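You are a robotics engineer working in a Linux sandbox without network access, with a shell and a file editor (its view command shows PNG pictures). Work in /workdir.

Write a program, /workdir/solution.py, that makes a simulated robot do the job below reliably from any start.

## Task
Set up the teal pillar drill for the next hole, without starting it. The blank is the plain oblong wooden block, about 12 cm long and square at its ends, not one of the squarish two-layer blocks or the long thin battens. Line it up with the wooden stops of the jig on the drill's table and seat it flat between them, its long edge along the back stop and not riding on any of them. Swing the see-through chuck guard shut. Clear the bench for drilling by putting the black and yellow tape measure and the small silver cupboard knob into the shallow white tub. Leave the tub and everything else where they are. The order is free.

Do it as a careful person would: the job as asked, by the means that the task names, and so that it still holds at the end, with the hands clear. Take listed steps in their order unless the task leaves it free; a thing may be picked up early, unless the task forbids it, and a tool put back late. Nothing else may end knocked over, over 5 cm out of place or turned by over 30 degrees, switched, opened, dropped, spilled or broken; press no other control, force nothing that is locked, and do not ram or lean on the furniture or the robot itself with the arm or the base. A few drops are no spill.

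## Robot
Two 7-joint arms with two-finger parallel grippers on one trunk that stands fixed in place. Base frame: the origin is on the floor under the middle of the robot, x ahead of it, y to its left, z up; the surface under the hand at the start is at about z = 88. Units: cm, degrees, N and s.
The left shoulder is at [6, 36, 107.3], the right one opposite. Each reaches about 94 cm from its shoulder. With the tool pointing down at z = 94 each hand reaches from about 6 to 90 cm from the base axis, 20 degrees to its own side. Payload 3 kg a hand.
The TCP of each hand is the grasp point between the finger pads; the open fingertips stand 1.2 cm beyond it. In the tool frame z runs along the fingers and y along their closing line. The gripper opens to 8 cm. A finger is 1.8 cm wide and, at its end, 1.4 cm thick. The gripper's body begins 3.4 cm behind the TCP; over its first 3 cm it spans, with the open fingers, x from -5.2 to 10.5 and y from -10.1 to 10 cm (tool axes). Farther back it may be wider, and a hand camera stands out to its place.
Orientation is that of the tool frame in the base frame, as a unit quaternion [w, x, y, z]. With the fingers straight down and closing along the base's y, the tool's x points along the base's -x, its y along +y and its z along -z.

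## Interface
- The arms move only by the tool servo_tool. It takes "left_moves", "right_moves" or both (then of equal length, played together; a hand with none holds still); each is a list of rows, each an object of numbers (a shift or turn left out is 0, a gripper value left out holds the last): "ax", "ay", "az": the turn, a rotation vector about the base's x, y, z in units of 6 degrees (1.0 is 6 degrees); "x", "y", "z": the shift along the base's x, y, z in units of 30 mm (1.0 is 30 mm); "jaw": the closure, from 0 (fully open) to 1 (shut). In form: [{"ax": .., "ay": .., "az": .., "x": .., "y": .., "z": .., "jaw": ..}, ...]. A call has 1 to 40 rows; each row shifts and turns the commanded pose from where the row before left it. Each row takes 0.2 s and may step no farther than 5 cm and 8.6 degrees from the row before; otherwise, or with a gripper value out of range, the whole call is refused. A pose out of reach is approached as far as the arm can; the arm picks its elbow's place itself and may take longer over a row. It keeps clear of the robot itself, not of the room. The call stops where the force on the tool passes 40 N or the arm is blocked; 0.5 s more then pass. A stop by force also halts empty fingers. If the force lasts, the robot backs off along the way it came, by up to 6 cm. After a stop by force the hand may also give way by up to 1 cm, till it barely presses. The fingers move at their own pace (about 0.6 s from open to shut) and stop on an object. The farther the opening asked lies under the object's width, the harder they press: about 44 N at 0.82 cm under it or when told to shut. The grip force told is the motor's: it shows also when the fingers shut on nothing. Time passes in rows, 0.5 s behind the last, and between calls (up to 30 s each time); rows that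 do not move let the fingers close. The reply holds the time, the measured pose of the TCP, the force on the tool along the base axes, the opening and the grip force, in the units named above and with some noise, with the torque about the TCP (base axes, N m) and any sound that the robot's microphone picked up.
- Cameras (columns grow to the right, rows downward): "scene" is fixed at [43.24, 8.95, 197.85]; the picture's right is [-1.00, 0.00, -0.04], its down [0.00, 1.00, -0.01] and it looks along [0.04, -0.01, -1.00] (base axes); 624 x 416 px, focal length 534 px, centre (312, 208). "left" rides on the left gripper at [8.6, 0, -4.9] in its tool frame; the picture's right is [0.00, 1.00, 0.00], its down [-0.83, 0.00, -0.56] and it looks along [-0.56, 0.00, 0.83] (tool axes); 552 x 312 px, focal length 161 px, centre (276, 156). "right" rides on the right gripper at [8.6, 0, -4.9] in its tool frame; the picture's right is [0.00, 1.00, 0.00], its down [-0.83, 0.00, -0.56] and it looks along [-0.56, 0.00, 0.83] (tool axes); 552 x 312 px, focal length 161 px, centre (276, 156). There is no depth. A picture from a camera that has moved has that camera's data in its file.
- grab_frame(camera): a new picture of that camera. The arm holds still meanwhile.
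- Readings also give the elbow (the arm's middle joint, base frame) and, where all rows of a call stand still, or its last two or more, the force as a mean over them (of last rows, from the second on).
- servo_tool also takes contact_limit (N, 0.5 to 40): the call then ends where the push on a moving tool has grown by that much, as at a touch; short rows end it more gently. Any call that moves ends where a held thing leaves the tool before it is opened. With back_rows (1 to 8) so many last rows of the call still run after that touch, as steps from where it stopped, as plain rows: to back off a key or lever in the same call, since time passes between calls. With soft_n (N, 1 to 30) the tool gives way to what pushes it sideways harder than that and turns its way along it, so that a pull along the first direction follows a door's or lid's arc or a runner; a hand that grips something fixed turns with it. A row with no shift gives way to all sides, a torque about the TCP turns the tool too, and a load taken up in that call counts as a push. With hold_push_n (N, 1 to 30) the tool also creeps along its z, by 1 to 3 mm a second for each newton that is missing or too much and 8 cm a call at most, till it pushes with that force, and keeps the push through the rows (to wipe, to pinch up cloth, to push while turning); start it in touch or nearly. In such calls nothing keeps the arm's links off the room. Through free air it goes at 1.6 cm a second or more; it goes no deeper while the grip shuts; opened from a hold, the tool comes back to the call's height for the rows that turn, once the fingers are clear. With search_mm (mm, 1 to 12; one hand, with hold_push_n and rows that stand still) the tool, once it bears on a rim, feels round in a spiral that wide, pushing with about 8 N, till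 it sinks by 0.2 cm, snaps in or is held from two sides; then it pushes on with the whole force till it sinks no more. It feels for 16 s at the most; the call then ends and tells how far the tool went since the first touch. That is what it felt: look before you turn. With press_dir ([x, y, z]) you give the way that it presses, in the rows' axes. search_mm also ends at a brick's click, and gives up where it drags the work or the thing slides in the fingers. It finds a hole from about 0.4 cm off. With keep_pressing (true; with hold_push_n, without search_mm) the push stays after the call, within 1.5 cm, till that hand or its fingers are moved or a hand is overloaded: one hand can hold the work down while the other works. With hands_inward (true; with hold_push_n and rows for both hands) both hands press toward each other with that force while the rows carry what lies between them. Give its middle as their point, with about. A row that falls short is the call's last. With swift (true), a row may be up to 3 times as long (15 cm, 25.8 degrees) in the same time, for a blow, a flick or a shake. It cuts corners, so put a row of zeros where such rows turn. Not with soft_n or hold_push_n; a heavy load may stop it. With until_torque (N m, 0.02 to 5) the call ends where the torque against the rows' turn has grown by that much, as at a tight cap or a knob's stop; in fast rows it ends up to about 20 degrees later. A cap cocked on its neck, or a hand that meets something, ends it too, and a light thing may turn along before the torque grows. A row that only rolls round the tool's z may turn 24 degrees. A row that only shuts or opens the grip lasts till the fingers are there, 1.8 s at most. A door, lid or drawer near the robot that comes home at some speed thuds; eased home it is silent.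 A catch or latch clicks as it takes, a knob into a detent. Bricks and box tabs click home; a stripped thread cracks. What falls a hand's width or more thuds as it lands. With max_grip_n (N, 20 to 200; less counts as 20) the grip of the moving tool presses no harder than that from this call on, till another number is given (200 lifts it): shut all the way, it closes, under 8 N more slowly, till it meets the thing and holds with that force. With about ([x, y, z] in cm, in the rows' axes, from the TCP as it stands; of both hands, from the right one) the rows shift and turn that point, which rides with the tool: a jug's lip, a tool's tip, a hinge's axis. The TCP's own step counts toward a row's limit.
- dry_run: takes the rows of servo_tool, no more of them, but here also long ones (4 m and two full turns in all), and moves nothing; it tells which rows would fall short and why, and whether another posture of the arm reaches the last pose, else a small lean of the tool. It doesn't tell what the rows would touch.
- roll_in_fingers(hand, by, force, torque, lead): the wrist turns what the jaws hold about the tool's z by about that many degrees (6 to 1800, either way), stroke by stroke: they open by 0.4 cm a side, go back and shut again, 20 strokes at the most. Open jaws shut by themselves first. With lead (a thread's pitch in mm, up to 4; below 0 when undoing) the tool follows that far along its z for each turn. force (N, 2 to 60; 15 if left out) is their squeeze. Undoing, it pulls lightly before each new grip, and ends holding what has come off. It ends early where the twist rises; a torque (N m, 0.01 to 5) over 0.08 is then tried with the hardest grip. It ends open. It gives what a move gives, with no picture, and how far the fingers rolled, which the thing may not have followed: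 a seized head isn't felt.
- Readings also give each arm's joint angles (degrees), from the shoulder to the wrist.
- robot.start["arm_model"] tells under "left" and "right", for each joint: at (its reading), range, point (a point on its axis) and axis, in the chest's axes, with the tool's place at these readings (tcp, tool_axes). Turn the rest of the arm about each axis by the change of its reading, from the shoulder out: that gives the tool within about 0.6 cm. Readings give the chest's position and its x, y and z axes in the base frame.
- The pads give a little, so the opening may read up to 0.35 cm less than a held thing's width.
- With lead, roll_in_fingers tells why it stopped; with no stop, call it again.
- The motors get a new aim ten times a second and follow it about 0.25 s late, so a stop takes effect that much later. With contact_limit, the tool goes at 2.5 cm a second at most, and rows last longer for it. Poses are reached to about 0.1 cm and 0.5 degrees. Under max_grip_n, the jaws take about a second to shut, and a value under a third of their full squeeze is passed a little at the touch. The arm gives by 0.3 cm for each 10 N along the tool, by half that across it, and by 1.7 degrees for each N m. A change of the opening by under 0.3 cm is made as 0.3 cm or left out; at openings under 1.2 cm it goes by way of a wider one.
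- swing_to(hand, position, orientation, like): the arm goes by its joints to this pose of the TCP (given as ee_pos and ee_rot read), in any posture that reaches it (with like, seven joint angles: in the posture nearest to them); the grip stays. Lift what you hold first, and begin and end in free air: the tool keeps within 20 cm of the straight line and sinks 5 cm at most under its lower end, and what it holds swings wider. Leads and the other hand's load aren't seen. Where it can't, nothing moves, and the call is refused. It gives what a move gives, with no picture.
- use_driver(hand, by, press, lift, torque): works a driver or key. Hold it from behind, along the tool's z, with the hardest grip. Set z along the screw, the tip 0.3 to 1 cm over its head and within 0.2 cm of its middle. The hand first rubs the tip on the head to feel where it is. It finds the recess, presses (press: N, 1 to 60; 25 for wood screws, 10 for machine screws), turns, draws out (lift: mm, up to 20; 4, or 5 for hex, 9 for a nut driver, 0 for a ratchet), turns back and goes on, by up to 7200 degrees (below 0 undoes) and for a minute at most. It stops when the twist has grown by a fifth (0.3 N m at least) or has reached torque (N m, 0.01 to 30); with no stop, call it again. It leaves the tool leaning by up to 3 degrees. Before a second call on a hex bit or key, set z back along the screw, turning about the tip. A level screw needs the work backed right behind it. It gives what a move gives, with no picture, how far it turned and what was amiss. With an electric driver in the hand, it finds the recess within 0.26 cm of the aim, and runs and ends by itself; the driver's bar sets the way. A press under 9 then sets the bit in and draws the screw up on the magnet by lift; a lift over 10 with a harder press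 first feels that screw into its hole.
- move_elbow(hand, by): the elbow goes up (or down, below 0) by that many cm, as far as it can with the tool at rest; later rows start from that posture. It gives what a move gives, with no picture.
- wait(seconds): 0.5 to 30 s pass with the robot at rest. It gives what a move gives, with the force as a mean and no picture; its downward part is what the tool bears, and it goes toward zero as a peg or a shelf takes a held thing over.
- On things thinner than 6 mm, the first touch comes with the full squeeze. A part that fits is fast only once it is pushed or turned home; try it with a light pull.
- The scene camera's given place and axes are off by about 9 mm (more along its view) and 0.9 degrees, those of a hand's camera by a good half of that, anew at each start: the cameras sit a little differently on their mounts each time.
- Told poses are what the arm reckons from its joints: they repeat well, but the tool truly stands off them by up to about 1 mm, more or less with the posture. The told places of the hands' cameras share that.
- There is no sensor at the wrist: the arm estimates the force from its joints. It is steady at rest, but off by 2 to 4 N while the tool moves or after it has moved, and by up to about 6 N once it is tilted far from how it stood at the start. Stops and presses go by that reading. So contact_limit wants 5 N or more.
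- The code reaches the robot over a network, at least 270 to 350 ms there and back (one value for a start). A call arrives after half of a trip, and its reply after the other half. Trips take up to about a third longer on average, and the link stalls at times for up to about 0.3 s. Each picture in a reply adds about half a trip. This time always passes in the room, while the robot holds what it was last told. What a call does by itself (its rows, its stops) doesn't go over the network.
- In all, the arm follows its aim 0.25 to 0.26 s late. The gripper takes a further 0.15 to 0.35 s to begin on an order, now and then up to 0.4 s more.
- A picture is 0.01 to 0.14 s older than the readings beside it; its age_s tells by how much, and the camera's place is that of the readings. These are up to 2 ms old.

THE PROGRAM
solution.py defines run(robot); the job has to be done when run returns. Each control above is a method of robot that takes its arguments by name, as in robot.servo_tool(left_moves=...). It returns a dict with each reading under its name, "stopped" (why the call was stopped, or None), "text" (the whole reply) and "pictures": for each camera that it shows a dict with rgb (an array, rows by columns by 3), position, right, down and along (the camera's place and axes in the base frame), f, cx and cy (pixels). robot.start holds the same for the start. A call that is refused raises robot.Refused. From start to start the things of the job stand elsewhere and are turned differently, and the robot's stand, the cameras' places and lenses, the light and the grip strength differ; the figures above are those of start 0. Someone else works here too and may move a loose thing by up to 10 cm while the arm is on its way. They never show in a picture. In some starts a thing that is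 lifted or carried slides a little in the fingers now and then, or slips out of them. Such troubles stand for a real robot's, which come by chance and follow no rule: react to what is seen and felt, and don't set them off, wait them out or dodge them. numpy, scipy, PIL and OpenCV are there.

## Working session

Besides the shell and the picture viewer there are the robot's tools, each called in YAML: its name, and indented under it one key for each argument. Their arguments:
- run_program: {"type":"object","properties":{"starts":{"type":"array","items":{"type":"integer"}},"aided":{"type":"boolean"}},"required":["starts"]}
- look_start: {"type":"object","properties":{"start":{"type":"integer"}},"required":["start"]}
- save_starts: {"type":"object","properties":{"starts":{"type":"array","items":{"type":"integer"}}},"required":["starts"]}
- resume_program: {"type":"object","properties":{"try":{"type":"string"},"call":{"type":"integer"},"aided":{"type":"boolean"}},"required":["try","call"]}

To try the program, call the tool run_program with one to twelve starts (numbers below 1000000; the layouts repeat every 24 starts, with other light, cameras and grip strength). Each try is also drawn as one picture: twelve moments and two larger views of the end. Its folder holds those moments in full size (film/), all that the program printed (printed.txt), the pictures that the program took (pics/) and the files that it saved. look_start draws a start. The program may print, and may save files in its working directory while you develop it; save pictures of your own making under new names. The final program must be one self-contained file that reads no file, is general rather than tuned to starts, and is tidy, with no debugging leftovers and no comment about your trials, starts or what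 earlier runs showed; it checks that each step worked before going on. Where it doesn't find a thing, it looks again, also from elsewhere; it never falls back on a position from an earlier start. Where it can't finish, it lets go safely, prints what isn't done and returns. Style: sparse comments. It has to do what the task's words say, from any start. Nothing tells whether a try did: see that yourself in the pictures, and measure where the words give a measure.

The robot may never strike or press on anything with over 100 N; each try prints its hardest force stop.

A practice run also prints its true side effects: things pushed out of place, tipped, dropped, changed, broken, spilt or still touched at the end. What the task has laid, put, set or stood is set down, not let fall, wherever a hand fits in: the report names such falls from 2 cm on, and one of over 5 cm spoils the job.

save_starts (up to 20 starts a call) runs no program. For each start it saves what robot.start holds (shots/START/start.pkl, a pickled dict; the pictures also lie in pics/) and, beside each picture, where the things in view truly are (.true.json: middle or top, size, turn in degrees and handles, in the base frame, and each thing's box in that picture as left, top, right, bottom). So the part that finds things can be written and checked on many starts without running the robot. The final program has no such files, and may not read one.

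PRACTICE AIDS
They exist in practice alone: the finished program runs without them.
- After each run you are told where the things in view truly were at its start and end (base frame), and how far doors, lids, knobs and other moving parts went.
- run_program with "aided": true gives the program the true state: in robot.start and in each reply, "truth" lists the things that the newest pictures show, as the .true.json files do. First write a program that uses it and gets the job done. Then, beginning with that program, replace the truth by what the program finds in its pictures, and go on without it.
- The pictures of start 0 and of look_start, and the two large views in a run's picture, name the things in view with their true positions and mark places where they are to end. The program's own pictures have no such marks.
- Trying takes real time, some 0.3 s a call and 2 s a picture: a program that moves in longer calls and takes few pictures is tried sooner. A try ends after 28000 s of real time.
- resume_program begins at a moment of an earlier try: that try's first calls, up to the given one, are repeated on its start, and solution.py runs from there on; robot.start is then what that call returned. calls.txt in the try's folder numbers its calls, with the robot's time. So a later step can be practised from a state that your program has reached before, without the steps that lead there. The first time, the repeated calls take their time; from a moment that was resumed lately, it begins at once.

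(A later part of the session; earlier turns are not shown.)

```bash
cd /workdir && cat src/1_model.py src/2_arm.py
```

```text
"""Set up the pillar drill: seat the blank, shut the guard, put tape and knob into the tub.

Poses are 4x4 matrices in the base frame, in cm and degrees. The drill's frame has its origin
on the floor under the middle of the jig, x towards the column and y to the left.
"""
from dataclasses import dataclass, replace
from itertools import islice, product

import cv2
import numpy as np
from numpy.linalg import inv, norm
from scipy.linalg import block_diag
from scipy.ndimage import map_coordinates
from scipy.spatial.transform import Rotation

BENCH, BENCH_EDGE = 88.0, -33.0
TABLE, STOP_TOP, STOP_WIDTH = 102.0, 103.1, 1.2
POCKET = (2.4, 6.2)
HINGE = (-7.3, 7.5)
TUB_FLOOR, TUB_INSIDE, TUB_RIM = 88.7, 6.5, 7.5
SIZES = {"blank": (12.0, 4.4, 4.4), "tape": (7.0, 3.2, 6.7), "knob": (3.4, 3.4, 2.7), "tub": (15.4, 15.4, 5.6)}


class Setback(Exception):
    """A step did not work out; the job goes on from a fresh look."""


# ---------------------------------------------------------------- poses

def shift(x=0.0, y=0.0, z=0.0):
    pose = np.eye(4)
    pose[:3, 3] = x, y, z
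    return pose


def turn(x=0.0, y=0.0, z=0.0):
    pose = np.eye(4)
    pose[:3, :3] = Rotation.from_rotvec([x, y, z], degrees=True).as_matrix()
    return pose


def aim(azimuth, tilt, spin=0):
    """Tool leaning from straight down towards an azimuth; with no spin its camera is on top."""
    return turn(z=azimuth) @ turn(y=-tilt) @ turn(x=180) @ turn(z=spin)


def apply(pose, points):
    return np.asarray(points, float) @ np.swapaxes(pose[..., :3, :3], -1, -2) + pose[..., None, :3, 3]


def heading(pose):
    return np.degrees(np.arctan2(pose[1, 0], pose[0, 0]))


def difference(a, b):
    """Shift and rotation vector, along the base axes, that take pose a to pose b."""
    return b[:3, 3] - a[:3, 3], Rotation.from_matrix(b[:3, :3] @ a[:3, :3].T).as_rotvec(degrees=True)


def subdivide(paths, steps):
    """Straight legs through the key poses of each path, with so many poses to a leg."""
    paths = np.asarray(paths)
    a, b = paths[:, :-1].reshape(-1, 4, 4), paths[:, 1:].reshape(-1, 4, 4)
    spin = Rotation.from_matrix(b[:, :3, :3] @ a[:, :3, :3].transpose(0, 2, 1)).as_rotvec()
    dense = np.zeros((len(a), steps, 4, 4))
    for i, part in enumerate(np.arange(1, steps + 1) / steps):
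        dense[:, i] = a + part * (b - a)
        dense[:, i, :3, :3] = Rotation.from_rotvec(part * spin).as_matrix() @ a[:, :3, :3]
    return np.concatenate([paths[:, :1], dense.reshape(len(paths), -1, 4, 4)], axis=1)


# ---------------------------------------------------------------- solids

def prism(frame, x0, x1, y0, y1, z0, z1, rounding=0.0, wall=0.0):
    """An upright box in a level frame, with rounded sides or hollow if asked."""
    middle = apply(frame, [[(x0 + x1) / 2, (y0 + y1) / 2, (z0 + z1) / 2]])[0]
    yaw = np.radians(heading(frame))
    return [*middle, np.cos(yaw), np.sin(yaw), (x1 - x0) / 2, (y1 - y0) / 2, (z1 - z0) / 2, rounding, wall]


def sphere_gaps(points, radii, solids):
    px, py, pz = np.moveaxis(points, -1, 0).astype(np.float32)
    least = np.full(px.shape, 99, np.float32)
    for x, y, z, cos, sin, hx, hy, hz, rounding, wall in np.asarray(solids, np.float32):
        dx, dy = px - x, py - y
        a, b = abs(dx * cos + dy * sin) - (hx - rounding), abs(dy * cos - dx * sin) - (hy - rounding)
        side = np.sqrt(np.maximum(a, 0) ** 2 + np.maximum(b, 0) ** 2) + np.minimum(np.maximum(a, b), 0) - rounding
        if wall:
            side = abs(side + wall / 2) - wall / 2
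        up = abs(pz - z) - hz
        gap = np.sqrt(np.maximum(side, 0) ** 2 + np.maximum(up, 0) ** 2) + np.minimum(np.maximum(side, up), 0)
        np.minimum(least, gap, out=least)
    return least - radii


def clearance(points, radii, solids):
    """Least distance from the solids of each set of spheres."""
    return sphere_gaps(points, radii, solids).min(axis=-1)


DRILL_BOXES = {
    "base": (-14.0, 25.5, -12.0, 12.0, BENCH, 91.7),
    "table": (-12.0, 12.7, -11.0, 11.0, 99.5, TABLE),
    "column": (12.7, 20.0, -3.6, 3.6, BENCH, 127.0),
    "bit": (-0.4, 0.4, -0.4, 0.4, 110.0, 117.5),
    "chuck": (-1.9, 1.9, -1.9, 1.9, 117.5, 127.0, 1.9),
    "head": (-7.0, 21.0, -6.5, 6.5, 126.6, 139.0),
    "motor": (21.0, 33.0, -6.0, 6.0, 123.0, 139.0),
    "cover": (-7.8, 33.0, -9.5, 9.5, 138.0, 146.0),
    "switches": (-10.0, -7.0, -5.0, 5.0, 129.0, 137.5),
    "bracket": (-8.2, -2.5, 6.0, 8.6, 125.8, 131.0),
    "dial": (4.0, 8.0, 6.5, 9.0, 131.5, 135.5),
    "lever hub": (0.5, 5.5, -10.0, -6.5, 129.5, 134.5),
    "lever": (-3.5, 3.5, -13.0, -8.5, 134.0, 145.0),
    "lever ball": (-6.5, -1.5, -15.8, -10.8, 144.0, 150.0),
}
BENCH_BOX = (BENCH_EDGE, 33.0, -200.0, 70.0, 0.0, BENCH)
NEIGHBOUR_BOXES = [
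    (33.0, 60.0, -200.0, 200.0, 0.0, 250.0),    # wall
    (-20.0, 33.0, 38.0, 48.0, BENCH, 104.0),    # air clamp: hose and valve
    (-16.0, 33.0, 45.0, 70.0, BENCH, 126.0),    # air clamp: ram
    (-32.0, -20.0, 44.0, 70.0, BENCH, 94.0),    # layered blocks
    (-2.0, 26.0, -60.0, -43.5, BENCH, 94.0),    # brush
    (-2.0, 33.0, -75.0, -60.0, BENCH, 101.0),   # sander: hose
    (-16.0, 33.0, -120.0, -68.0, BENCH, 107.0),  # sander: table
    (-3.0, 33.0, -120.0, -68.0, BENCH, 128.0),  # sander: disc
]
TRUNK_BOXES = [(-25.0, -15.0, -5.0, 5.0, 0.0, 250.0, 5.0), (-26.0, 15.0, -50.0, 50.0, 0.0, 78.0)]
GUARD_BOXES = [
    (0.2, 0.7, -14.7, 0.6, 113.0, 126.0),       # pane
    (-0.5, 0.8, -14.7, 0.6, 123.8, 126.0),      # bar
    (0.0, 7.6, -14.7, -14.0, 113.0, 125.2),     # wing
    (-3.2, 0.0, -14.0, -11.0, 116.5, 119.5),    # knob
]


def stop_boxes():
    x, y = POCKET
    far_x, far_y = x + STOP_WIDTH, y + STOP_WIDTH
    return [(*box, TABLE, STOP_TOP) for box in
            ((-far_x, -x, -far_y, far_y), (x, far_x, -far_y, far_y), (-x, x, -far_y, -y), (-x, x, y, far_y))]


def guard_frame(drill, angle):
    return drill @ shift(*HINGE) @ turn(z=-angle)


@dataclass
class Thing:
    name: str
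    pose: np.ndarray
    size: tuple

    @property
    def middle(self):
        return self.pose[:3, 3]

    def corners(self):
        return np.array(list(product((-0.5, 0.5), repeat=3))) * self.size

    def solids(self):
        level = shift(*self.middle) @ turn(z=heading(self.pose))
        x, y, z = apply(inv(level) @ self.pose, self.corners()).max(axis=0)
        if self.name == "tub":
            return [prism(level, -x, x, -y, y, *span, x, x - inside) for span, inside in (((-z, 0.6), TUB_INSIDE), ((0, z), 6.9))]
        return [prism(level, -x, x, -y, y, -z, z, x if self.name == "knob" else 0.0)]

    def spheres(self):
        """Rows of x, y, z and radius that fill the thing, in its own frame."""
        radius = min(self.size) / 2
        core = product(*(np.linspace(radius - s / 2, s / 2 - radius, int(np.ceil(s / radius / 2))) for s in self.size))
        rows = [(*point, radius) for point in core]
        if self.name == "blank":
            rows += [(x, y, z, 0.3) for x in np.linspace(-5.7, 5.7, 6) for y in (-1.9, 1.9) for z in (-1.9, 1.9)]
        return np.array(rows)


CAMERA = shift(8.6, 0, -4.9) @ turn(y=-34)
COARSE_HAND = np.array([(0, 0, -1.5, 5.5), (0, -6.5, -7.5, 5.5), (0, 6.5, -7.5, 5.5), (8.5, 0, -7, 3.5),
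                        (0, 0, -13, 6), (0, 0, -23, 6)])


def hand_spheres(opening):
    """Rows of x, y, z and radius for fingers, gripper, camera and wrist, in the tool frame."""
    rows = []
    for side in (-1, 1):
        y = side * opening / 2
        rows += [(x, y + side * out, 0.85, 0.4) for x in (-0.55, 0.55) for out in (0.4, 1.0)]
        rows += [(0, y + side * 0.8, -0.4, 0.9), (0, y + side * 1.7, -2.3, 1.1)]
        rows += [(side * 1.35, y, -3.9, 0.5) for y in np.linspace(-9.7, 9.7, 11)]
        rows += [(-4.9, side * 1.3, z, 0.35) for z in (-4.9, -7.6)]
    rows += [(0, y, z, 2.15) for y in np.linspace(-8.2, 8.2, 7) for z in (-5.6, -8.0)]
    rows += [(-3.4, 0, -6.3, 1.8), (9.4, 0, -6.6, 2.3), (6.3, 0, -7.8, 1.6), (3.8, 0, -8.7, 1.6),
             (0, 0, -13.5, 4.9), (0, -7.0, -12.6, 2.8), (0, 7.5, -10.5, 1.9), (0, 0, -18.5, 4.9), (0, 0, -24.5, 5.0)]
    return np.array(rows)




class Scene:
    """What is known of the bench: the drill's frame, the guard's angle and the loose things."""

    def __init__(self):
        self.drill, self.guard, self.things, self.last_seen = None, 90.0, {}, {}

    def fixtures(self):
        return [prism(self.drill, *box) for box in (BENCH_BOX, *DRILL_BOXES.values(), *stop_boxes(), *NEIGHBOUR_BOXES)]

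    def solids(self, without=()):
        solids = self.fixtures() + [solid for name, thing in self.things.items() if name not in without for solid in thing.solids()]
        if "guard" not in without:
            solids += [prism(guard_frame(self.drill, self.guard), *box) for box in GUARD_BOXES]
        return solids

    def in_tub(self, name):
        if name not in self.things or "tub" not in self.things:
            return False
        offset = self.things[name].middle - self.things["tub"].middle
        return norm(offset[:2]) < TUB_INSIDE - 0.5 and offset[2] < 2.5

    def seated(self):
        if "blank" not in self.things:
            return False
        blank = self.things["blank"]
        reach = abs(apply(inv(self.drill) @ blank.pose, blank.corners())).max(axis=0)
        return (reach < [POCKET[0] + 0.25, POCKET[1] + 0.25, TABLE + SIZES["blank"][2] + 0.45]).all()
# ---------------------------------------------------------------- arms

@dataclass
class Option:
    """A straight-legged tool path that starts in free air."""
    cost: float
    keys: list
    detail: object = None
    first: np.ndarray = None
    last: np.ndarray = None


class Arm:
    STRETCH = 71.3
    LEVERS = np.array([60, 60, 40, 45, 20, 22, 12])
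    LINK_RADII = np.array([7.5, 7.5, 7.5, 7.5, 7.0, 6.5, 6.0, 6.0, 6.0, 4.5, 4.5, 4.5, 5.5])

    def __init__(self, side, start):
        model, chest = start["arm_model"][side], shift(*start["chest position"])
        chest[:3, :3] = np.transpose(start["chest axes"])
        self.side = side
        self.zero = np.radians(model["at"])
        self.low, self.high = np.radians(np.array(model["range"]) + [5, -5]).T
        self.high[[3, 5]] = np.minimum(self.high[[3, 5]], np.radians([162, 150]))
        self.low[3] = np.radians(28)
        self.points = apply(chest, model["point"])
        self.axes = np.array(model["axis"]) @ chest[:3, :3].T
        self.axes /= norm(self.axes, axis=1, keepdims=True)
        self.skews = np.cross(np.eye(3), self.axes[:, None])
        self.tool = chest @ shift(*model["tcp"])
        self.tool[:3, :3] = Rotation.from_matrix(chest[:3, :3] @ np.transpose(model["tool_axes"])).as_matrix()
        self.shoulder = self.points[0]
        self.random = np.random.default_rng(0)
        self.load, self.grip, self.rest, self.parked, self.doubt = None, None, None, False, 0.0
        self.read(start)

    def read(self, reply):
        w, x, y, z = reply[f"{self.side}_ee_rot"]
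        self.pose = shift(*reply[f"{self.side}_ee_pos"])
        self.pose[:3, :3] = Rotation.from_quat([x, y, z, w]).as_matrix()
        self.joints = np.radians(reply[f"{self.side}_joint angles"])
        self.opening = reply[f"{self.side}_grip_width"]
        self.force = np.array(reply[f"{self.side}_ft_force"])

    def forward(self, joints):
        """Tool poses, and points and directions of the joint axes, for rows of joint angles."""
        count = len(joints)
        rotation, origin = np.tile(np.eye(3), (count, 1, 1)), np.zeros((count, 3))
        points, axes = np.zeros((2, count, 7, 3))
        for i, (angle, skew) in enumerate(zip((joints - self.zero).T[..., None, None], self.skews)):
            points[:, i], axes[:, i] = rotation @ self.points[i] + origin, rotation @ self.axes[i]
            rotation = rotation @ (np.eye(3) + np.sin(angle) * skew + (1 - np.cos(angle)) * (skew @ skew))
            origin = points[:, i] - rotation @ self.points[i]
        poses = np.tile(np.eye(4), (count, 1, 1))
        poses[:, :3, :3], poses[:, :3, 3] = rotation, origin
        return poses @ self.tool, points, axes

    def inverse(self, targets, joints, rounds):
        """Damped least squares from the given joints; also tells which rows arrived."""
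        for _ in range(rounds):
            poses, points, axes = self.forward(joints)
            spin = Rotation.from_matrix(targets[:, :3, :3] @ poses[:, :3, :3].transpose(0, 2, 1)).as_rotvec()
            error = np.c_[targets[:, :3, 3] - poses[:, :3, 3], 25 * spin]
            jacobian = np.concatenate([np.cross(axes, poses[:, None, :3, 3] - points), 25 * axes], axis=2)
            damping = (0.3 + 0.4 * norm(error, axis=1))[:, None, None] ** 2 * np.eye(6)
            step = (jacobian @ np.linalg.solve(jacobian.transpose(0, 2, 1) @ jacobian + damping, error[..., None]))[..., 0]
            step /= np.maximum(1, abs(step).max(axis=1, keepdims=True) / 0.5)
            joints = np.clip(joints + step, self.low, self.high)
        return joints, norm(error, axis=1) < 0.12

    def stretch(self, poses):
        """Least distance from shoulder to wrist at which these tool poses can be had."""
        span = poses[..., :3, 3] - 20.7 * poses[..., :3, 2] - self.shoulder
        along = (span * poses[..., :3, 2]).sum(axis=-1)
        return np.hypot(along, np.sqrt((span ** 2).sum(axis=-1) - along ** 2 + 1e-9) - 8.8)

    def links(self, points, axes):
        """Sphere centres along the upper arm, the elbow, the forearm and the wrist."""
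        shoulder, top, elbow, wrist = points[:, [0, 2, 3, 4]].transpose(1, 0, 2)
        back = axes[:, 4] * np.sign(((elbow - wrist) * axes[:, 4]).sum(axis=1, keepdims=True))
        across = axes[:, 5]
        centres = [shoulder + 0.65 * (top - shoulder), top, elbow + 4 * axes[:, 3], elbow - 4 * axes[:, 3]]
        centres += [wrist + a * back + b * across for a, b in
                    ((35, 0), (28, 0), (21, 2), (0, 0), (0, 6), (5, 8.5), (11, 8), (16, 6))]
        offset = np.cross(axes[:, 6], np.cross(points[:, 6] - wrist, axes[:, 6]))
        return np.stack([*centres, wrist + offset / 2], axis=1)

    def spheres(self, joints, hand):
        poses, points, axes = self.forward(joints)
        centres = np.concatenate([apply(poses, hand[:, :3]), self.links(points, axes)], axis=1)
        return centres, np.r_[hand[:, 3], self.LINK_RADII]

    def effort(self, a, b):
        return norm((a - b) * self.LEVERS, axis=-1)

    def feasible(self, options, stages, hand, origin=None, steps=4, margin=0.25, posed=False, haul=1.0):
        """Yield the options that the arm can follow clear of the solids, best first.

        stages is one list of solids, or one for each pose. With posed, the arm is at the first pose already.
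        haul weighs the way between the origin's joints and the path.
        """
        if not options:
            return
        origin = self.joints if origin is None else origin
        paths = subdivide([option.keys for option in options], steps)
        if np.ndim(stages[0][0]) == 0:
            stages = [stages] * paths.shape[1]
        stretch = self.stretch(paths).max(axis=1)
        costs = np.array([option.cost for option in options]) + np.maximum(stretch - 66, 0) * 0.4
        alive, gaps = np.flatnonzero(stretch < self.STRETCH), np.full(len(options), 3.0)
        for i in range(paths.shape[1])[::-1]:
            points = apply(paths[alive, i], hand[:, :3])
            gaps[alive] = np.minimum(gaps[alive], clearance(points, hand[:, 3], stages[i][1:]))
            above = clearance(points, hand[:, 3], stages[i][:1]) > 0.1
            alive = alive[above & (gaps[alive] > margin)]
        costs += 2.0 / np.maximum(gaps, 0.2)
        alive = alive[np.argsort(costs[alive])]
        for chunk in np.array_split(alive, range(12, len(alive), 12)) if len(alive) else []:
            found = self.postures(paths[chunk], stages, origin, posed, haul)
            for k in sorted(found, key=lambda k: costs[chunk[k]] + found[k][0]):
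                cost, first, last = found[k]
                yield replace(options[chunk[k]], cost=costs[chunk[k]] + cost, first=first, last=last)

    def postures(self, paths, stages, origin, posed, haul):
        """For each path that can be followed: a cost and the joint angles at its ends."""
        seeds = origin[None]
        if not posed:
            spread = self.random.normal(size=(23, 7)) * [0.7, 0.5, 0.7, 0.4, 1.1, 0.7, 1.6]
            seeds = np.r_[seeds, origin + 0.4 * spread[:7], np.radians([10, 0, 0, 95, 0, 70, -40]) + spread[7:]]
        owner = np.repeat(np.arange(len(paths)), len(seeds))
        joints = first = np.clip(np.tile(seeds, (len(paths), 1)), self.low, self.high)
        cost = np.zeros(len(owner))
        for i, solids in enumerate(stages):
            joints, arrived = self.inverse(paths[owner, i], joints, 6 if i or posed else 30)
            if i == 0:
                first = joints
            gap = clearance(self.links(*self.forward(joints)[1:]), self.LINK_RADII, solids)
            slack = np.delete(np.minimum(joints - self.low, self.high - joints), 3, axis=1)
            strain = (np.maximum(0.45 - slack, 0) ** 2).sum(axis=1) * 25 + np.maximum(5 - gap, 0) * 0.8
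            keep = arrived & (gap > (0.3 if posed else 1.5))
            owner, joints, first, cost = owner[keep], joints[keep], first[keep], np.maximum(cost, strain)[keep]
            if not len(owner):
                return {}
        elbow_height = self.forward(first)[1][:, 3, 2] - self.shoulder[2]
        cost += haul * self.effort(first, origin) / 40 + np.maximum(8 - elbow_height, 0) * 0.15
        return {owner[k]: (cost[k], first[k], joints[k]) for k in np.argsort(-cost)}


class Route:
    """Finds a way through free air from the arm's joints to the goal's."""

    def __init__(self, arm, goal, solids, hand):
        self.arm, self.solids, self.hand = arm, solids, hand
        self.ends = np.array([arm.joints, goal])
        self.end_gaps = clearance(*arm.spheres(self.ends, hand), solids)

    def margin(self, joints):
        return np.minimum((self.arm.effort(joints[:, None], self.ends) * 0.06 + self.end_gaps - 0.15).min(axis=1), 1.8)

    def clear(self, joints):
        return clearance(*self.arm.spheres(joints, self.hand), self.solids) > self.margin(joints)

    def advance(self, a, b):
        """The farthest clear point from a towards b, and whether that is b."""
        line = np.linspace(a, b, int(self.arm.effort(a, b) / 1.5) + 2)
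        for i in range(1, len(line), 24):
            good = self.clear(line[i:i + 24])
            if not good.all():
                return line[max(i + good.argmin() - 3, 0)], False
        return b, True

    def search(self, count=2500):
        """Corners of a clear way, by two random trees that grow towards each other; None if they don't meet."""
        arm, random, (start, goal) = self.arm, self.arm.random, self.ends
        if self.advance(start, goal)[1]:
            return [start, goal]
        line = start + random.uniform(-0.3, 1.3, (count, 1)).clip(0, 1) * (goal - start)
        spread = random.uniform(0.1, 1, (count, 1)) * np.linspace(0.4, 2.0, count)[:, None]
        samples = np.clip(line + random.normal(size=(count, 7)) * spread, arm.low, arm.high)
        poses, points = arm.forward(samples)[0], arm.forward(line)[0][:, :3, 3]
        inward = (arm.shoulder - points) * [1, 1, 0] * random.uniform(-0.1, 0.4, (count, 1))
        poses[:, :3, 3] = points + inward + (random.normal(size=(count, 3)) * 10 + [0, 0, 10]) * spread
        samples = arm.inverse(poses, samples, 4)[0]
        trees = [[[start]], [[goal]]]
        for i, target in enumerate(samples[self.clear(samples)]):
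            ways = {}
            for k in (i % 2, 1 - i % 2):
                near = trees[k][arm.effort(np.array([way[-1] for way in trees[k]]), target).argmin()]
                target, arrived = self.advance(near[-1], target)
                ways[k] = near + [target]
                trees[k].append(ways[k])
            if arrived:
                return ways[0] + ways[1][-2::-1]

    def dense(self, way):
        lengths = np.r_[0, np.cumsum(self.arm.effort(np.array(way[1:]), way[:-1]))]
        stations = np.linspace(0, lengths[-1], int(np.clip(lengths[-1] / 3.5, 6, 70)))
        return np.transpose([np.interp(stations, lengths, angles) for angles in np.transpose(way)])

    def corners(self, path):
        """Few points of the path that keep its shape and stay clear, or None."""
        line = np.linspace(path[0], path[-1], len(path))
        error = norm(np.subtract(*(self.arm.forward(joints)[0][:, :3, 3] for joints in (line, path))), axis=1)
        if error.max() < 2.0 and self.advance(path[0], path[-1])[1]:
            return [path[0], path[-1]]
        if len(path) > 2:
            split = np.clip(error.argmax(), 1, len(path) - 2)
            head = self.corners(path[:split + 1])
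            tail = head and self.corners(path[split:])
            return tail and head + tail[1:]

    def improve(self, way, risk):
        """Bend a clear way to be short, roomy and low in risk (rows of penalties for tool poses); also gives its cost."""
        arm = self.arm

        def penalties(joints):
            gaps = sphere_gaps(*arm.spheres(joints, self.hand), self.solids)
            slack = np.minimum(joints - arm.low, arm.high - joints)
            return np.c_[4 * np.maximum(self.margin(joints)[:, None] + 0.9 - gaps, 0), 15 * np.maximum(0.12 - slack, 0),
                         risk(arm.forward(joints)[0])]

        path = self.dense(way)
        for _ in range(6):
            path = self.dense(path)
            steps = np.diff(np.eye(len(path)), axis=0)
            stiffness = np.kron(steps.T @ steps, np.diag(arm.LEVERS ** 2.0)) * 0.5
            for _ in range(5):
                values = penalties((path + 0.004 * np.eye(8, 7, -1)[:, None]).reshape(-1, 7)).reshape(8, len(path), -1)
                slopes = ((values[1:] - values[0]) / 0.004).transpose(1, 0, 2)
                matrix = stiffness + block_diag(*(slopes @ slopes.transpose(0, 2, 1) + 0.01 * np.diag(arm.LEVERS ** 2.0)))
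                pull = stiffness @ path.ravel() + (slopes @ values[0, :, :, None]).ravel()
                step = np.linalg.solve(matrix[7:-7, 7:-7], pull[7:-7]).reshape(-1, 7)
                path[1:-1] = np.clip(path[1:-1] - step * min(0.8, 5 / arm.effort(step, 0).max()), arm.low, arm.high)
            way = self.corners(path) or way
        path = self.dense(way)
        poses = arm.forward(path)[0]
        stride = norm(np.gradient(poses[:, :3, 3], axis=0), axis=1) + 0.1 * arm.effort(np.gradient(path, axis=0), 0)
        return way, stride @ (0.3 + norm(risk(poses), axis=1))
```

```bash
cd /workdir && cat src/3_paths.py
```

```text
# ---------------------------------------------------------------- tool paths

@dataclass(eq=False)
class Grip:
    """The tool's pose in a thing's frame, the width between the pads and the least that still holds it."""
    cost: float
    pose: np.ndarray
    width: float
    least: float
    inserts: bool = False

    @property
    def opening(self):
        return min(8.0, self.width + 3.0)

    @property
    def parted(self):
        return min(8.0, self.width + 1.3)


def grips(thing):
    length, width, height = thing.size
    if thing.name == "knob":
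        return [Grip(abs(tilt) / 15, shift(z=0.1 + abs(tilt) / 130) @ aim(0, tilt), width, 0.7) for tilt in (0, 15, -15, 30, -30)]
    if thing.name == "tape":
        return [Grip(abs(tilt) / 25, aim(0, tilt) @ shift(z=min(0, 2.0 - height / 2)), width, width - 1.2)
                for tilt in (0, 20, -20, 40, -35, 55) if height > 4 or abs(tilt) < 30]
    by_the_end = [Grip(cost, shift(-back, 0, 1.0) @ aim(0, tilt), width, 3.9, True)
                  for cost, back, tilt in ((0, 4.3, 59), (0.3, 4.6, 56), (0.5, 4.0, 62), (1.0, 4.8, 62), (1.5, 4.9, 52))]
    return by_the_end + [Grip(abs(tilt) / 30 + back / 4, shift(-back, 0, 0.6) @ aim(0, tilt), width, 3.9)
                         for back, tilt in ((0, 0), (0, 20), (0, -20), (3, 0), (-3, 0), (3, 30), (-3, -25), (4, 45))]


def alike_turns(thing):
    return [turn(z=yaw) for yaw in range(0, 360, 20 if thing.name == "knob" else 180)]


def picks(scene, thing, grip):
    """Ways to take a thing. The tape may be met askew, as the closing jaws turn it."""
    skews = (0, 25, -25) if thing.name == "tape" and grip.width < 4 else (0,)
    rolls = (0, 90, 180, 270) if abs(thing.pose[2, 0]) > 0.7 else (0,)
    options = []
    for roll, alike, skew, out in product(rolls, alike_turns(thing), skews, (0, 3)):
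        grasp = thing.pose @ turn(x=roll) @ alike @ turn(z=skew) @ grip.pose
        lifted = shift(*(-out * scene.drill[:3, 0] + [0, 0, 4.5])) @ grasp
        options.append(Option(grip.cost + abs(skew) / 6 + out, [grasp @ shift(z=-9), grasp, lifted], grip))
    return options


def nearest(options, pose):
    """The options, with a cost for how far their paths begin from a pose."""
    starts = np.array([option.keys[0] for option in options]).reshape(-1, 4, 4)
    turns = np.degrees(np.arccos(np.clip(((starts[:, :3, :3] * pose[:3, :3]).sum(axis=(1, 2)) - 1) / 2, -1, 1)))
    costs = norm(starts[:, :3, 3] - pose[:3, 3], axis=1) / 25 + turns / 60
    return [replace(option, cost=option.cost + cost) for option, cost in zip(options, costs)]


def put_path(tool, rise):
    return [shift(z=rise) @ tool, tool, tool @ shift(z=-7)]


def put_downs(thing, grip, places):
    return [Option(cost, put_path(place @ alike @ grip.pose, 4), 0.0) for cost, place in places for alike in alike_turns(thing)]


def free_places(scene, thing):
    """Poses on the bench with room all round, each with a cost."""
    solids, body = scene.solids([thing.name])[1:], thing.spheres()
    yaws = [0] if thing.name == "knob" else range(0, 180, 20)
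    poses = np.array([scene.drill @ shift(x, y, BENCH + thing.size[2] / 2) @ turn(z=yaw)
                      for x, y, yaw in product((-28, -24, -20, -14, -7, 0), range(-42, 34, 4), yaws)])
    points = apply(poses, body[:, :3])
    room = clearance(points, body[:, 3], solids)
    inside = apply(inv(scene.drill), points)[..., 0].min(axis=1) - BENCH_EDGE
    costs = norm(poses[:, :3, 3] - thing.middle, axis=1) / 25 + 4 / np.maximum(room, 0.1) + 12 / np.maximum(inside, 0.1)
    return [(costs[i], poses[i]) for i in np.argsort(costs) if min(room[i], inside[i]) > 2]


def tub_paths(scene, thing, grip, hand):
    """Ways to stand a thing in the tub, as low as the hand can go, leaving room for the other."""
    tub, body = scene.things["tub"], thing.spheres()
    solids = scene.solids([thing.name])[1:]
    spread = {"knob": (3.4, 2.8, 2.0), "tape": (1.6, 2.2, 0.8, 0)}[thing.name]
    options = []
    for yaw in range(0, 360, 20):
        places = [(rank * 0.6, shift(*tub.middle[:2], TUB_FLOOR + thing.size[2] / 2) @ turn(z=yaw + side) @ shift(y=out) @ turn(z=-side))
                  for rank, out in enumerate(spread) for side in range(0, 360 if out else 1, 45)]
        poses = np.array([pose for _, pose in places])
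        room = clearance(apply(poses, body[:, :3]), body[:, 3], solids)
        drops = np.arange(0, 1.5, 0.15)
        points = apply(poses @ grip.pose, hand[:, :3]) + (drops[:, None] * [0, 0, 1])[:, None, None]
        fits = clearance(points, hand[:, 3], solids) > 0.3
        for (cost, pose), gap, fit in zip(places, room, fits.T):
            if gap > 0.6 and fit.any():
                drop = drops[fit.argmax()]
                options.append(Option(cost + 2 * drop + 2 / gap, put_path(shift(z=drop) @ pose @ grip.pose, 8), drop))
    return options


@dataclass
class Insertion:
    """The blank's poses in the drill's frame: from the side it comes, leaning to the front by roll."""
    side: int
    roll: float
    front: float

    def blank(self, x=0.0, y=0.0, z=0.0):
        half, angle = SIZES["blank"][1] / 2, np.radians(self.roll)
        x += half * (np.cos(angle) - np.sin(angle) - 1) + (STOP_TOP - TABLE) / 2 * np.tan(angle)
        z += TABLE + half * (np.cos(angle) + np.sin(angle))
        return shift(x, self.side * y, z) @ turn(y=-self.roll) @ turn(z=-90 * self.side)

    def entry(self):
        return self.blank(-self.front - 3, 13, 3.2)

    def lookout(self):
        return self.blank(-self.front, 9, 2.4)

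    def hover(self):
        return self.blank(z=1.7)


def insertions(scene, grip):
    options = []
    for side, roll, front in product((-1, 1), (0, 4, 8, 12), (6, 3)):
        way = Insertion(side, roll, front)
        keys = [scene.drill @ pose @ grip.pose for pose in (way.entry(), way.lookout(), way.hover(), way.blank())]
        options.append(Option(grip.cost + roll / 1.5 + (front < 6) + (side > 0), keys + [keys[-1] @ shift(z=-6), keys[0]], way))
    return options


def guard_pushes(scene, end):
    """Fingertip paths that swing the guard to the end angle, and the guard's angle at each key."""
    angles = np.linspace(scene.guard, end, int(np.ceil((scene.guard - end) / 12)) + 1)
    frames = np.array([guard_frame(scene.drill, angle) for angle in angles])
    pane, knob = shift(-0.3, -8.5, 119.5), shift(-3.7, -12.5, 118.0)
    options = []
    for first, last, tilt, spin in product((-30, 0, 25, 50, 75, 100), (-60, -30, 0, 30, 60, 80), (50, 65, 80), (0, 90, 180, 270)):
        tips = np.array([aim(lean, tilt, spin) for lean in np.linspace(first, last, len(angles))])
        tips[:, 0, 3] = -abs(tips[:, 0, :3]) @ [0.9, 1.4, 1.2]
        cost = (abs(first) + 2 * abs(last)) / 60 + abs(first - last - (scene.guard - end) / 2) / 60
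        for spot in (pane, knob):
            keys = frames @ spot @ tips
            keys = [shift(*(-3 * frames[0, :3, 0])) @ keys[0] @ shift(z=-3), *keys, keys[-1] @ shift(z=-5)]
            options.append(Option(cost + (spot is knob), keys))
    return options, [angles[0], *angles, angles[-1]]


def viewpoints(scene, point, solids, distance=26):
    """Tool poses from which the hand's camera has a free line of sight to a point."""
    options = []
    for azimuth, tilt, spin, extra in product(range(-90, 91, 30), (10, 25, 40, 55), (0, 180), (0, 8)):
        tool = shift(*point) @ turn(z=heading(scene.drill)) @ aim(azimuth, tilt, spin) @ shift(z=-distance - extra) @ inv(CAMERA)
        sight = np.linspace(point, (tool @ CAMERA)[:3, 3], 30)[5:]
        if clearance(sight, 0.0, solids) > 1.0:
            options.append(Option(abs(azimuth) / 90 + extra / 8, [tool, tool]))
    return options
```

```bash
cd /workdir && cat src/5_job.py
```

```text
# ---------------------------------------------------------------- moving

class Mover:
    """Moves the two arms through the scene."""

    def __init__(self, robot):
        self.robot = robot
        self.arms = [Arm(side, robot.start) for side in ("right", "left")]
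        self.scene = Scene()

    def command(self, control, **arguments):
        """Run a control and tell why it stopped early, if it did. A load that is gone is a setback."""
        reply = getattr(self.robot, control)(**arguments)
        for arm in self.arms:
            arm.read(reply)
        for arm in self.arms:
            if arm.load and (arm.opening < arm.grip.least or "left the tool" in (reply["stopped"] or "")):
                name, arm.load = arm.load.name, None
                self.scene.last_seen[name] = (arm.pose @ inv(arm.grip.pose))[:3, 3]
                raise Setback(f"the {name} slipped out of the fingers")
        return reply["stopped"]

    def glide(self, arm, *targets, pace=1.5, **options):
        rows, pose = [], arm.pose
        for target in targets:
            move, spin = difference(pose, target)
            count = int(max(norm(move) / pace, norm(spin) / 5)) + 1
            rows += [dict(zip(("x", "y", "z", "ax", "ay", "az"), (np.r_[move / 3, spin / 6] / count).tolist()))] * count
            pose = target
        for i in range(0, len(rows), 40):
            stopped = self.command("servo_tool", **{f"{arm.side}_moves": rows[i:i + 40]}, **options)
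            if stopped:
                return stopped

    def reach(self, arm, target, **options):
        """Glide where nothing should be in the way; go back if something is."""
        origin = arm.pose
        stopped = self.glide(arm, target, contact_limit=14, **options)
        if stopped or norm(difference(arm.pose, target)[0]) > 0.6:
            self.glide(arm, origin)
            raise Setback(f"the {arm.side} hand did not get through: {stopped or 'out of reach'}")

    def jaws(self, arm, opening):
        self.command("servo_tool", **{f"{arm.side}_moves": [{"jaw": 1 - opening / 8}] * 3}, max_grip_n=200)

    def other(self, arm):
        return self.arms[arm is self.arms[0]]

    def solids(self, arm, without=(), planning=False):
        """The scene and the rest of the robot; when planning, with the other arm at its rest."""
        other = self.other(arm)
        centres, radii = other.spheres((other.rest if planning else other.joints)[None], COARSE_HAND)
        return [*self.scene.solids([*without, *([arm.load.name] if arm.load else [])]),
                *(prism(np.eye(4), *box) for box in TRUNK_BOXES),
                prism(shift(*other.shoulder[:2]), -15, 15, -15, 15, 0, 120, 15),
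                *(prism(shift(*centre), -r, r, -r, r, -r, r, r) for centre, r in zip(centres[0], radii + 3))]

    def outline(self, arm):
        hand = hand_spheres(arm.opening)
        if arm.load:
            body = arm.load.spheres()
            hand = np.r_[hand, np.c_[apply(inv(arm.grip.pose), body[:, :3]), body[:, 3]]]
        return hand

    def risk(self, arm, poses):
        """A load should travel level, low and away from the bench's edge."""
        if not arm.load:
            return np.zeros((len(poses), 1))
        load = inv(self.scene.drill) @ poses @ inv(arm.grip.pose)
        x, _, z = load[:, :3, 3].T
        height, inside = z - BENCH - arm.load.size[2] / 2, x - BENCH_EDGE
        return np.c_[0.08 * height, 0.35 * np.maximum(3 + 0.9 * height - inside, 0), np.maximum(5 - inside, 0), 2 * load[:, :2, 2]]

    def travel(self, arm, goal):
        route = Route(arm, goal, self.solids(arm), self.outline(arm))
        ways = []
        for _ in range(4):
            way = route.search()
            if way:
                ways.append(route.improve(way, lambda poses: self.risk(arm, poses)) if arm.load or len(way) > 2 else (way, 0))
                if len(way) == 2 or ways[-1][1] < 120:
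                    break
        if not ways:
            arm.doubt += 2
            raise Setback(f"no clear way for the {arm.side} arm")
        arm.parked = False
        for corner in min(ways, key=lambda way: way[1])[0][1:]:
            count = int(np.degrees(abs(corner - arm.joints) * [1, 1, 1, 1, 0.7, 0.7, 0.4]).max() / 35) + 1
            for step in np.linspace(arm.joints, corner, count + 1)[1:]:
                pose = arm.forward(step[None])[0][0]
                x, y, z, w = Rotation.from_matrix(pose[:3, :3]).as_quat().tolist()
                try:
                    stopped = self.command("swing_to", hand=arm.side, position=pose[:3, 3].tolist(),
                                           orientation=[w, x, y, z], like=np.degrees(step).tolist())
                except self.robot.Refused:
                    way = arm.forward(np.linspace(arm.joints, step, 6)[1:])[0]
                    stopped = self.glide(arm, *way, contact_limit=20) or norm(difference(arm.pose, pose)[0]) > 1 and "out of reach"
                if stopped:
                    arm.doubt += 2
                    raise Setback(f"the {arm.side} arm did not get through: {stopped}")

    def choose_rests(self):
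        """Postures folded up beside the shoulders, away from the bench and from each other."""
        postures = np.radians([[angle, -30, 0, 115, 0, 95, 0] for angle in (-75, -60, -45, -30, -15, 0, 20)])
        for arm in self.arms:
            gaps = clearance(*arm.spheres(postures, hand_spheres(8)), self.scene.solids())
            arm.rest = postures[np.minimum(gaps, 10).argmax()]

    def park(self, arm):
        if not arm.parked:
            self.travel(arm, arm.rest)
            arm.parked = True

    def begin(self, arm, option, opening=None):
        """Bring the arm to the first pose of a path."""
        self.park(self.other(arm))
        if opening is not None and abs(arm.opening - opening) > 0.3:
            self.jaws(arm, opening)
        self.travel(arm, option.first)

    def first(self, arm, options, opening, without=(), **settings):
        """The best of the options that the arm can follow, or None."""
        return next(arm.feasible(options, self.solids(arm, without, planning=True), hand_spheres(opening), **settings), None)

    def from_here(self, arm, options, opening, without=()):
        """The best of the options that begin about where the hand is, or None."""
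        gaps = [[norm(part) for part in difference(arm.pose, option.keys[0])] for option in options]
        options = [replace(option, cost=option.cost + move / 2 + spin / 5, keys=[arm.pose, *option.keys])
                   for option, (move, spin) in zip(options, gaps) if move < 3 and spin < 25]
        return self.first(arm, options, opening, without, posed=True, margin=0.1)


# ---------------------------------------------------------------- the job

class Job(Mover):
    def __init__(self, robot):
        super().__init__(robot)
        self.sight = Sight(robot, self.scene, self.arms)

    def inspect(self, point, arms=None, distance=26):
        """Look at a point from close by; tells which things were seen."""
        options = viewpoints(self.scene, point, self.scene.solids(), distance)
        found = [(self.first(arm, options, 8, steps=1, margin=2.5), arm) for arm in arms or self.arms]
        found = [(option.cost + 2 * arm.parked, arm, option) for option, arm in found if option]
        if not found:
            return set()
        _, arm, option = min(found, key=lambda item: item[0])
        self.begin(arm, option)
        return self.sight.look(arm.side, "scene")

    def survey(self):
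        self.sight.begin()
        self.choose_rests()
        for arm in self.arms:
            self.park(arm)
        self.sight.look("left", "right", "scene")
        for arm in self.arms:
            self.inspect(apply(self.scene.drill, [(-10, -4, TABLE)])[0], [arm])

    def search(self, name):
        for x, y in ((-22, -5), (-10, -30), (-15, -50), (-3, 0), (-20, 22), (10, -25)):
            if name in self.scene.things:
                return
            self.inspect(apply(self.scene.drill, [(x, y, TABLE + 3 if y == 0 else BENCH + 7)])[0])
        if name not in self.scene.things:
            raise Setback(f"the {name} was not found")

    def deliveries(self, thing, grip):
        if thing.name == "blank":
            return insertions(self.scene, grip) if grip.inserts else []
        return tub_paths(self.scene, thing, grip, hand_spheres(grip.parted))

    def plan(self, name):
        """An arm, its pick, and the place to set the thing down if it has to be taken anew."""
        thing, takes, gives, plans = self.scene.things[name], [], [], []
        for arm, grip in product(self.arms, grips(thing)):
            deliveries = self.deliveries(thing, grip)
            give = self.first(arm, deliveries, grip.parted, [name], origin=arm.rest, haul=0.3)
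            options = picks(self.scene, thing, grip)
            if give and name == "blank":
                take = self.first(arm, options, grip.opening, [name], origin=give.first, haul=2.5)
            else:
                take = self.first(arm, options, grip.opening, [name], origin=arm.rest, haul=0.3)
            takes += [(take.cost + arm.doubt, arm, take)] if take else []
            gives += [(give.cost + arm.doubt, arm, grip, give)] if give else []
            if take and give and name != "blank":
                give = self.first(arm, nearest(deliveries, take.keys[-1]), grip.parted, [name], origin=take.last, haul=2.5)
            if take and give:
                plans.append((take.cost + give.cost + arm.doubt, arm, take, None))
        takes, gives = (sorted(items, key=lambda item: item[0]) for items in (takes, gives))
        if takes and (not plans or name == "blank"):
            plans += [plan for _, *give in gives[:2] for plan in islice(self.relays(thing, takes[:6], *give), 6)]
        return min(plans, key=lambda plan: plan[0])[1:] if plans else None

    def relays(self, thing, takes, second, grip, give):
        """Plans that set the thing down where the second arm can take it with the grip that delivers it."""
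        options = [replace(option, cost=cost + option.cost, detail=place) for cost, place in free_places(self.scene, thing)
                   for option in picks(self.scene, replace(thing, pose=place), grip) if option.cost == grip.cost]
        solids = self.solids(second, [thing.name], planning=True)
        retakes = second.feasible(nearest(options, give.keys[0]), solids, hand_spheres(grip.opening),
                                  origin=give.first, margin=1.0, haul=2.5)
        for retake in islice(retakes, 24):
            plans = []
            for cost, arm, take in takes:
                options = put_downs(thing, take.detail, [(0, retake.detail)])
                put = self.first(arm, options, take.detail.parted, [thing.name], origin=take.last, haul=2.0)
                plans += [(cost + put.cost + retake.cost + give.cost + second.doubt, arm, take, retake.detail)] if put else []
            if plans:
                yield min(plans, key=lambda plan: plan[0])

    def pick(self, arm, name, option):
        grip = option.detail
        self.begin(arm, option, grip.opening)
        retreat = arm.pose
        try:
            for back, cameras in ((9, [arm.side, "scene"]), (4.5, [arm.side])):
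                options = picks(self.scene, self.scene.things[name], grip) if name in self.sight.look(*cameras) else []
                options = [replace(option, keys=[option.keys[1] @ shift(z=-back), *option.keys[1:]]) for option in options]
                option = self.from_here(arm, options, grip.opening, [name])
                if not option:
                    raise Setback(f"the {name} is not where it was")
                _, near, grasp, lifted = option.keys
                self.glide(arm, near, contact_limit=14)
                self.reach(arm, grasp @ shift(z=4.5 - back))
            self.jaws(arm, 0)
            if not grip.least < arm.opening < grip.width + 0.6:
                self.jaws(arm, grip.opening)
                raise Setback(f"the {name} is not properly between the fingers")
        except Setback:
            self.glide(arm, retreat, contact_limit=14)
            raise
        arm.load, arm.grip = self.scene.things.pop(name), grip
        self.glide(arm, lifted, pace=1.0)

    def release(self, arm, away):
        thing, arm.load = replace(arm.load, pose=arm.pose @ inv(arm.grip.pose)), None
        self.scene.things[thing.name] = thing
        self.jaws(arm, arm.grip.parted)
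        self.glide(arm, away, pace=1.0)
        self.sight.look(arm.side)

    def put(self, arm, paths):
        """Set the load down by one of the paths, which are made anew after each look."""
        for _ in range(4):
            option = self.first(arm, nearest(paths(), arm.pose), arm.grip.parted, haul=2.5)
            if not option:
                break
            self.begin(arm, option)
            self.sight.look(arm.side, "scene")
            option = self.from_here(arm, paths(), arm.grip.parted)
            if option:
                _, above, down, away = option.keys
                if not self.glide(arm, above, shift(z=2.5) @ down, contact_limit=7, pace=1.0):
                    self.glide(arm, shift(z=-0.4 if option.detail == 0 else 0) @ down, contact_limit=6, pace=0.25)
                rise = arm.pose[2, 3] - down[2, 3]
                if rise < 1.8:
                    return self.release(arm, shift(z=max(rise, 0)) @ away)
                self.glide(arm, above)
        raise Setback(f"no way to set the {arm.load.name} down")

    def insert(self, arm):
        """Seat the held blank in the jig, steering by the hand's camera."""
        option = self.first(arm, insertions(self.scene, arm.grip), arm.grip.parted, haul=2.0)
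        if not option:
            raise Setback("no way into the jig with this grip")
        way = option.detail

        def tool(blank):
            return self.scene.drill @ blank @ arm.grip.pose

        def measure(*ahead):
            arm.grip = replace(arm.grip, pose=self.sight.blank_in_hand(arm))
            path = Option(0, [arm.pose, *map(tool, ahead)])
            if ahead and not self.first(arm, [path], arm.grip.parted, posed=True, margin=0.05):
                raise Setback("the blank has shifted too far in the fingers")
            return inv(self.scene.drill) @ arm.pose @ inv(arm.grip.pose)

        self.begin(arm, option)
        way_out, stations = [], [way.lookout(), way.hover(), way.blank()]
        try:
            for i in range(2):
                way_out.insert(0, arm.pose)
                measure(*stations[i:])
                self.reach(arm, tool(stations[i]))
            way_out.insert(0, arm.pose)
            for x, y in ((0, 0), (0, 0), (0, 0.25), (0.25, 0), (-0.25, 0), (0, -0.25)):
                measure(way.blank())
                self.glide(arm, tool(way.blank(x, y, 1.45)), pace=0.3, contact_limit=10)
                self.glide(arm, tool(way.blank(x, y, -0.1)), pace=0.2, contact_limit=7)
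                if apply(inv(way.blank()) @ measure(), [(-6, 0, 0), (6, 0, 0)])[:, 2].max() < 0.55:
                    self.glide(arm, shift(*self.scene.drill[:3, 0] * 0.3) @ arm.pose, pace=0.1, contact_limit=5)
                    self.release(arm, arm.pose @ shift(z=-6))
                    self.glide(arm, way_out[-1], contact_limit=14)
                    return
                self.glide(arm, shift(z=way_out[0][2, 3] - arm.pose[2, 3]) @ arm.pose, pace=0.5)
            raise Setback("the blank does not go into the jig")
        except Setback:
            if not arm.load:
                self.jaws(arm, arm.grip.parted)
                way_out = [arm.pose @ shift(z=-6)]
            self.glide(arm, *way_out, contact_limit=14)
            raise

    def move(self, name, arm, take, place):
        self.pick(arm, name, take)
        if place is not None:
            self.put(arm, lambda: put_downs(arm.load, arm.grip, [(0, place)]))
        elif name == "blank":
            self.insert(arm)
        else:
            self.put(arm, lambda: self.deliveries(arm.load, arm.grip))

    def swing_guard(self):
        for end in [0] + [angle for angle in (25, 45, 60) if angle < self.scene.guard - 12]:
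            options, angles = guard_pushes(self.scene, end)
            found = []
            for arm in self.arms:
                solids = self.solids(arm, ["guard"], planning=True)
                stages = [solids + [prism(guard_frame(self.scene.drill, angle), *box) for box in GUARD_BOXES] for angle in angles]
                option = next(arm.feasible(options, stages, hand_spheres(0), steps=1), None)
                found += [(option.cost + arm.doubt, arm, option)] if option else []
            if found:
                break
        else:
            raise Setback("the guard is out of reach")
        _, arm, option = min(found, key=lambda item: item[0])
        self.begin(arm, option, 0)
        *arc, away = option.keys
        stopped = self.glide(arm, *arc, contact_limit=20, pace=0.8)
        if stopped:
            away = arm.pose @ shift(z=-5)
        elif end == 0:
            self.glide(arm, shift(*self.scene.drill[:3, 0] * 1.6) @ arm.pose, contact_limit=18, pace=0.15)
        self.glide(arm, away)
        self.sight.look(arm.side, "scene")

    def undone(self):
        steps = {"blank": self.scene.seated(), "knob": self.scene.in_tub("knob"), "tape": self.scene.in_tub("tape"),
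                 "guard": self.scene.guard < 4}
        return [name for name, done in steps.items() if not done]

    def advance(self, names):
        """Do the first of these steps that can be done now."""
        for name in names:
            if name == "guard":
                if len(names) == 1 or "blank" not in names:
                    return self.swing_guard()
                continue
            for needed in [name] + ["tub"] * (name != "blank"):
                self.search(needed)
            plan = self.plan(name)
            if plan:
                return self.move(name, *plan)
        raise Setback("no way was found for: " + ", ".join(names))

    def free_hands(self):
        for arm in self.arms:
            if arm.load:
                arm.load.pose = arm.pose @ inv(arm.grip.pose)
                self.put(arm, lambda: put_downs(arm.load, arm.grip, free_places(self.scene, arm.load)[:60]))

    def work(self):
        self.survey()
        for _ in range(24):
            try:
                self.free_hands()
                if not self.undone():
                    for arm in self.arms:
                        self.park(arm)
                    self.sight.look("scene")
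                    if not self.undone():
                        break
                self.advance(self.undone())
            except Setback as setback:
                print("Setback:", setback)
                self.sight.look(*[arm.side for arm in self.arms if not arm.parked], "scene")
        print("Not done: " + ", ".join(self.undone()) if self.undone() else "The drill is set up.")


def run(robot):
    Job(robot).work()
```

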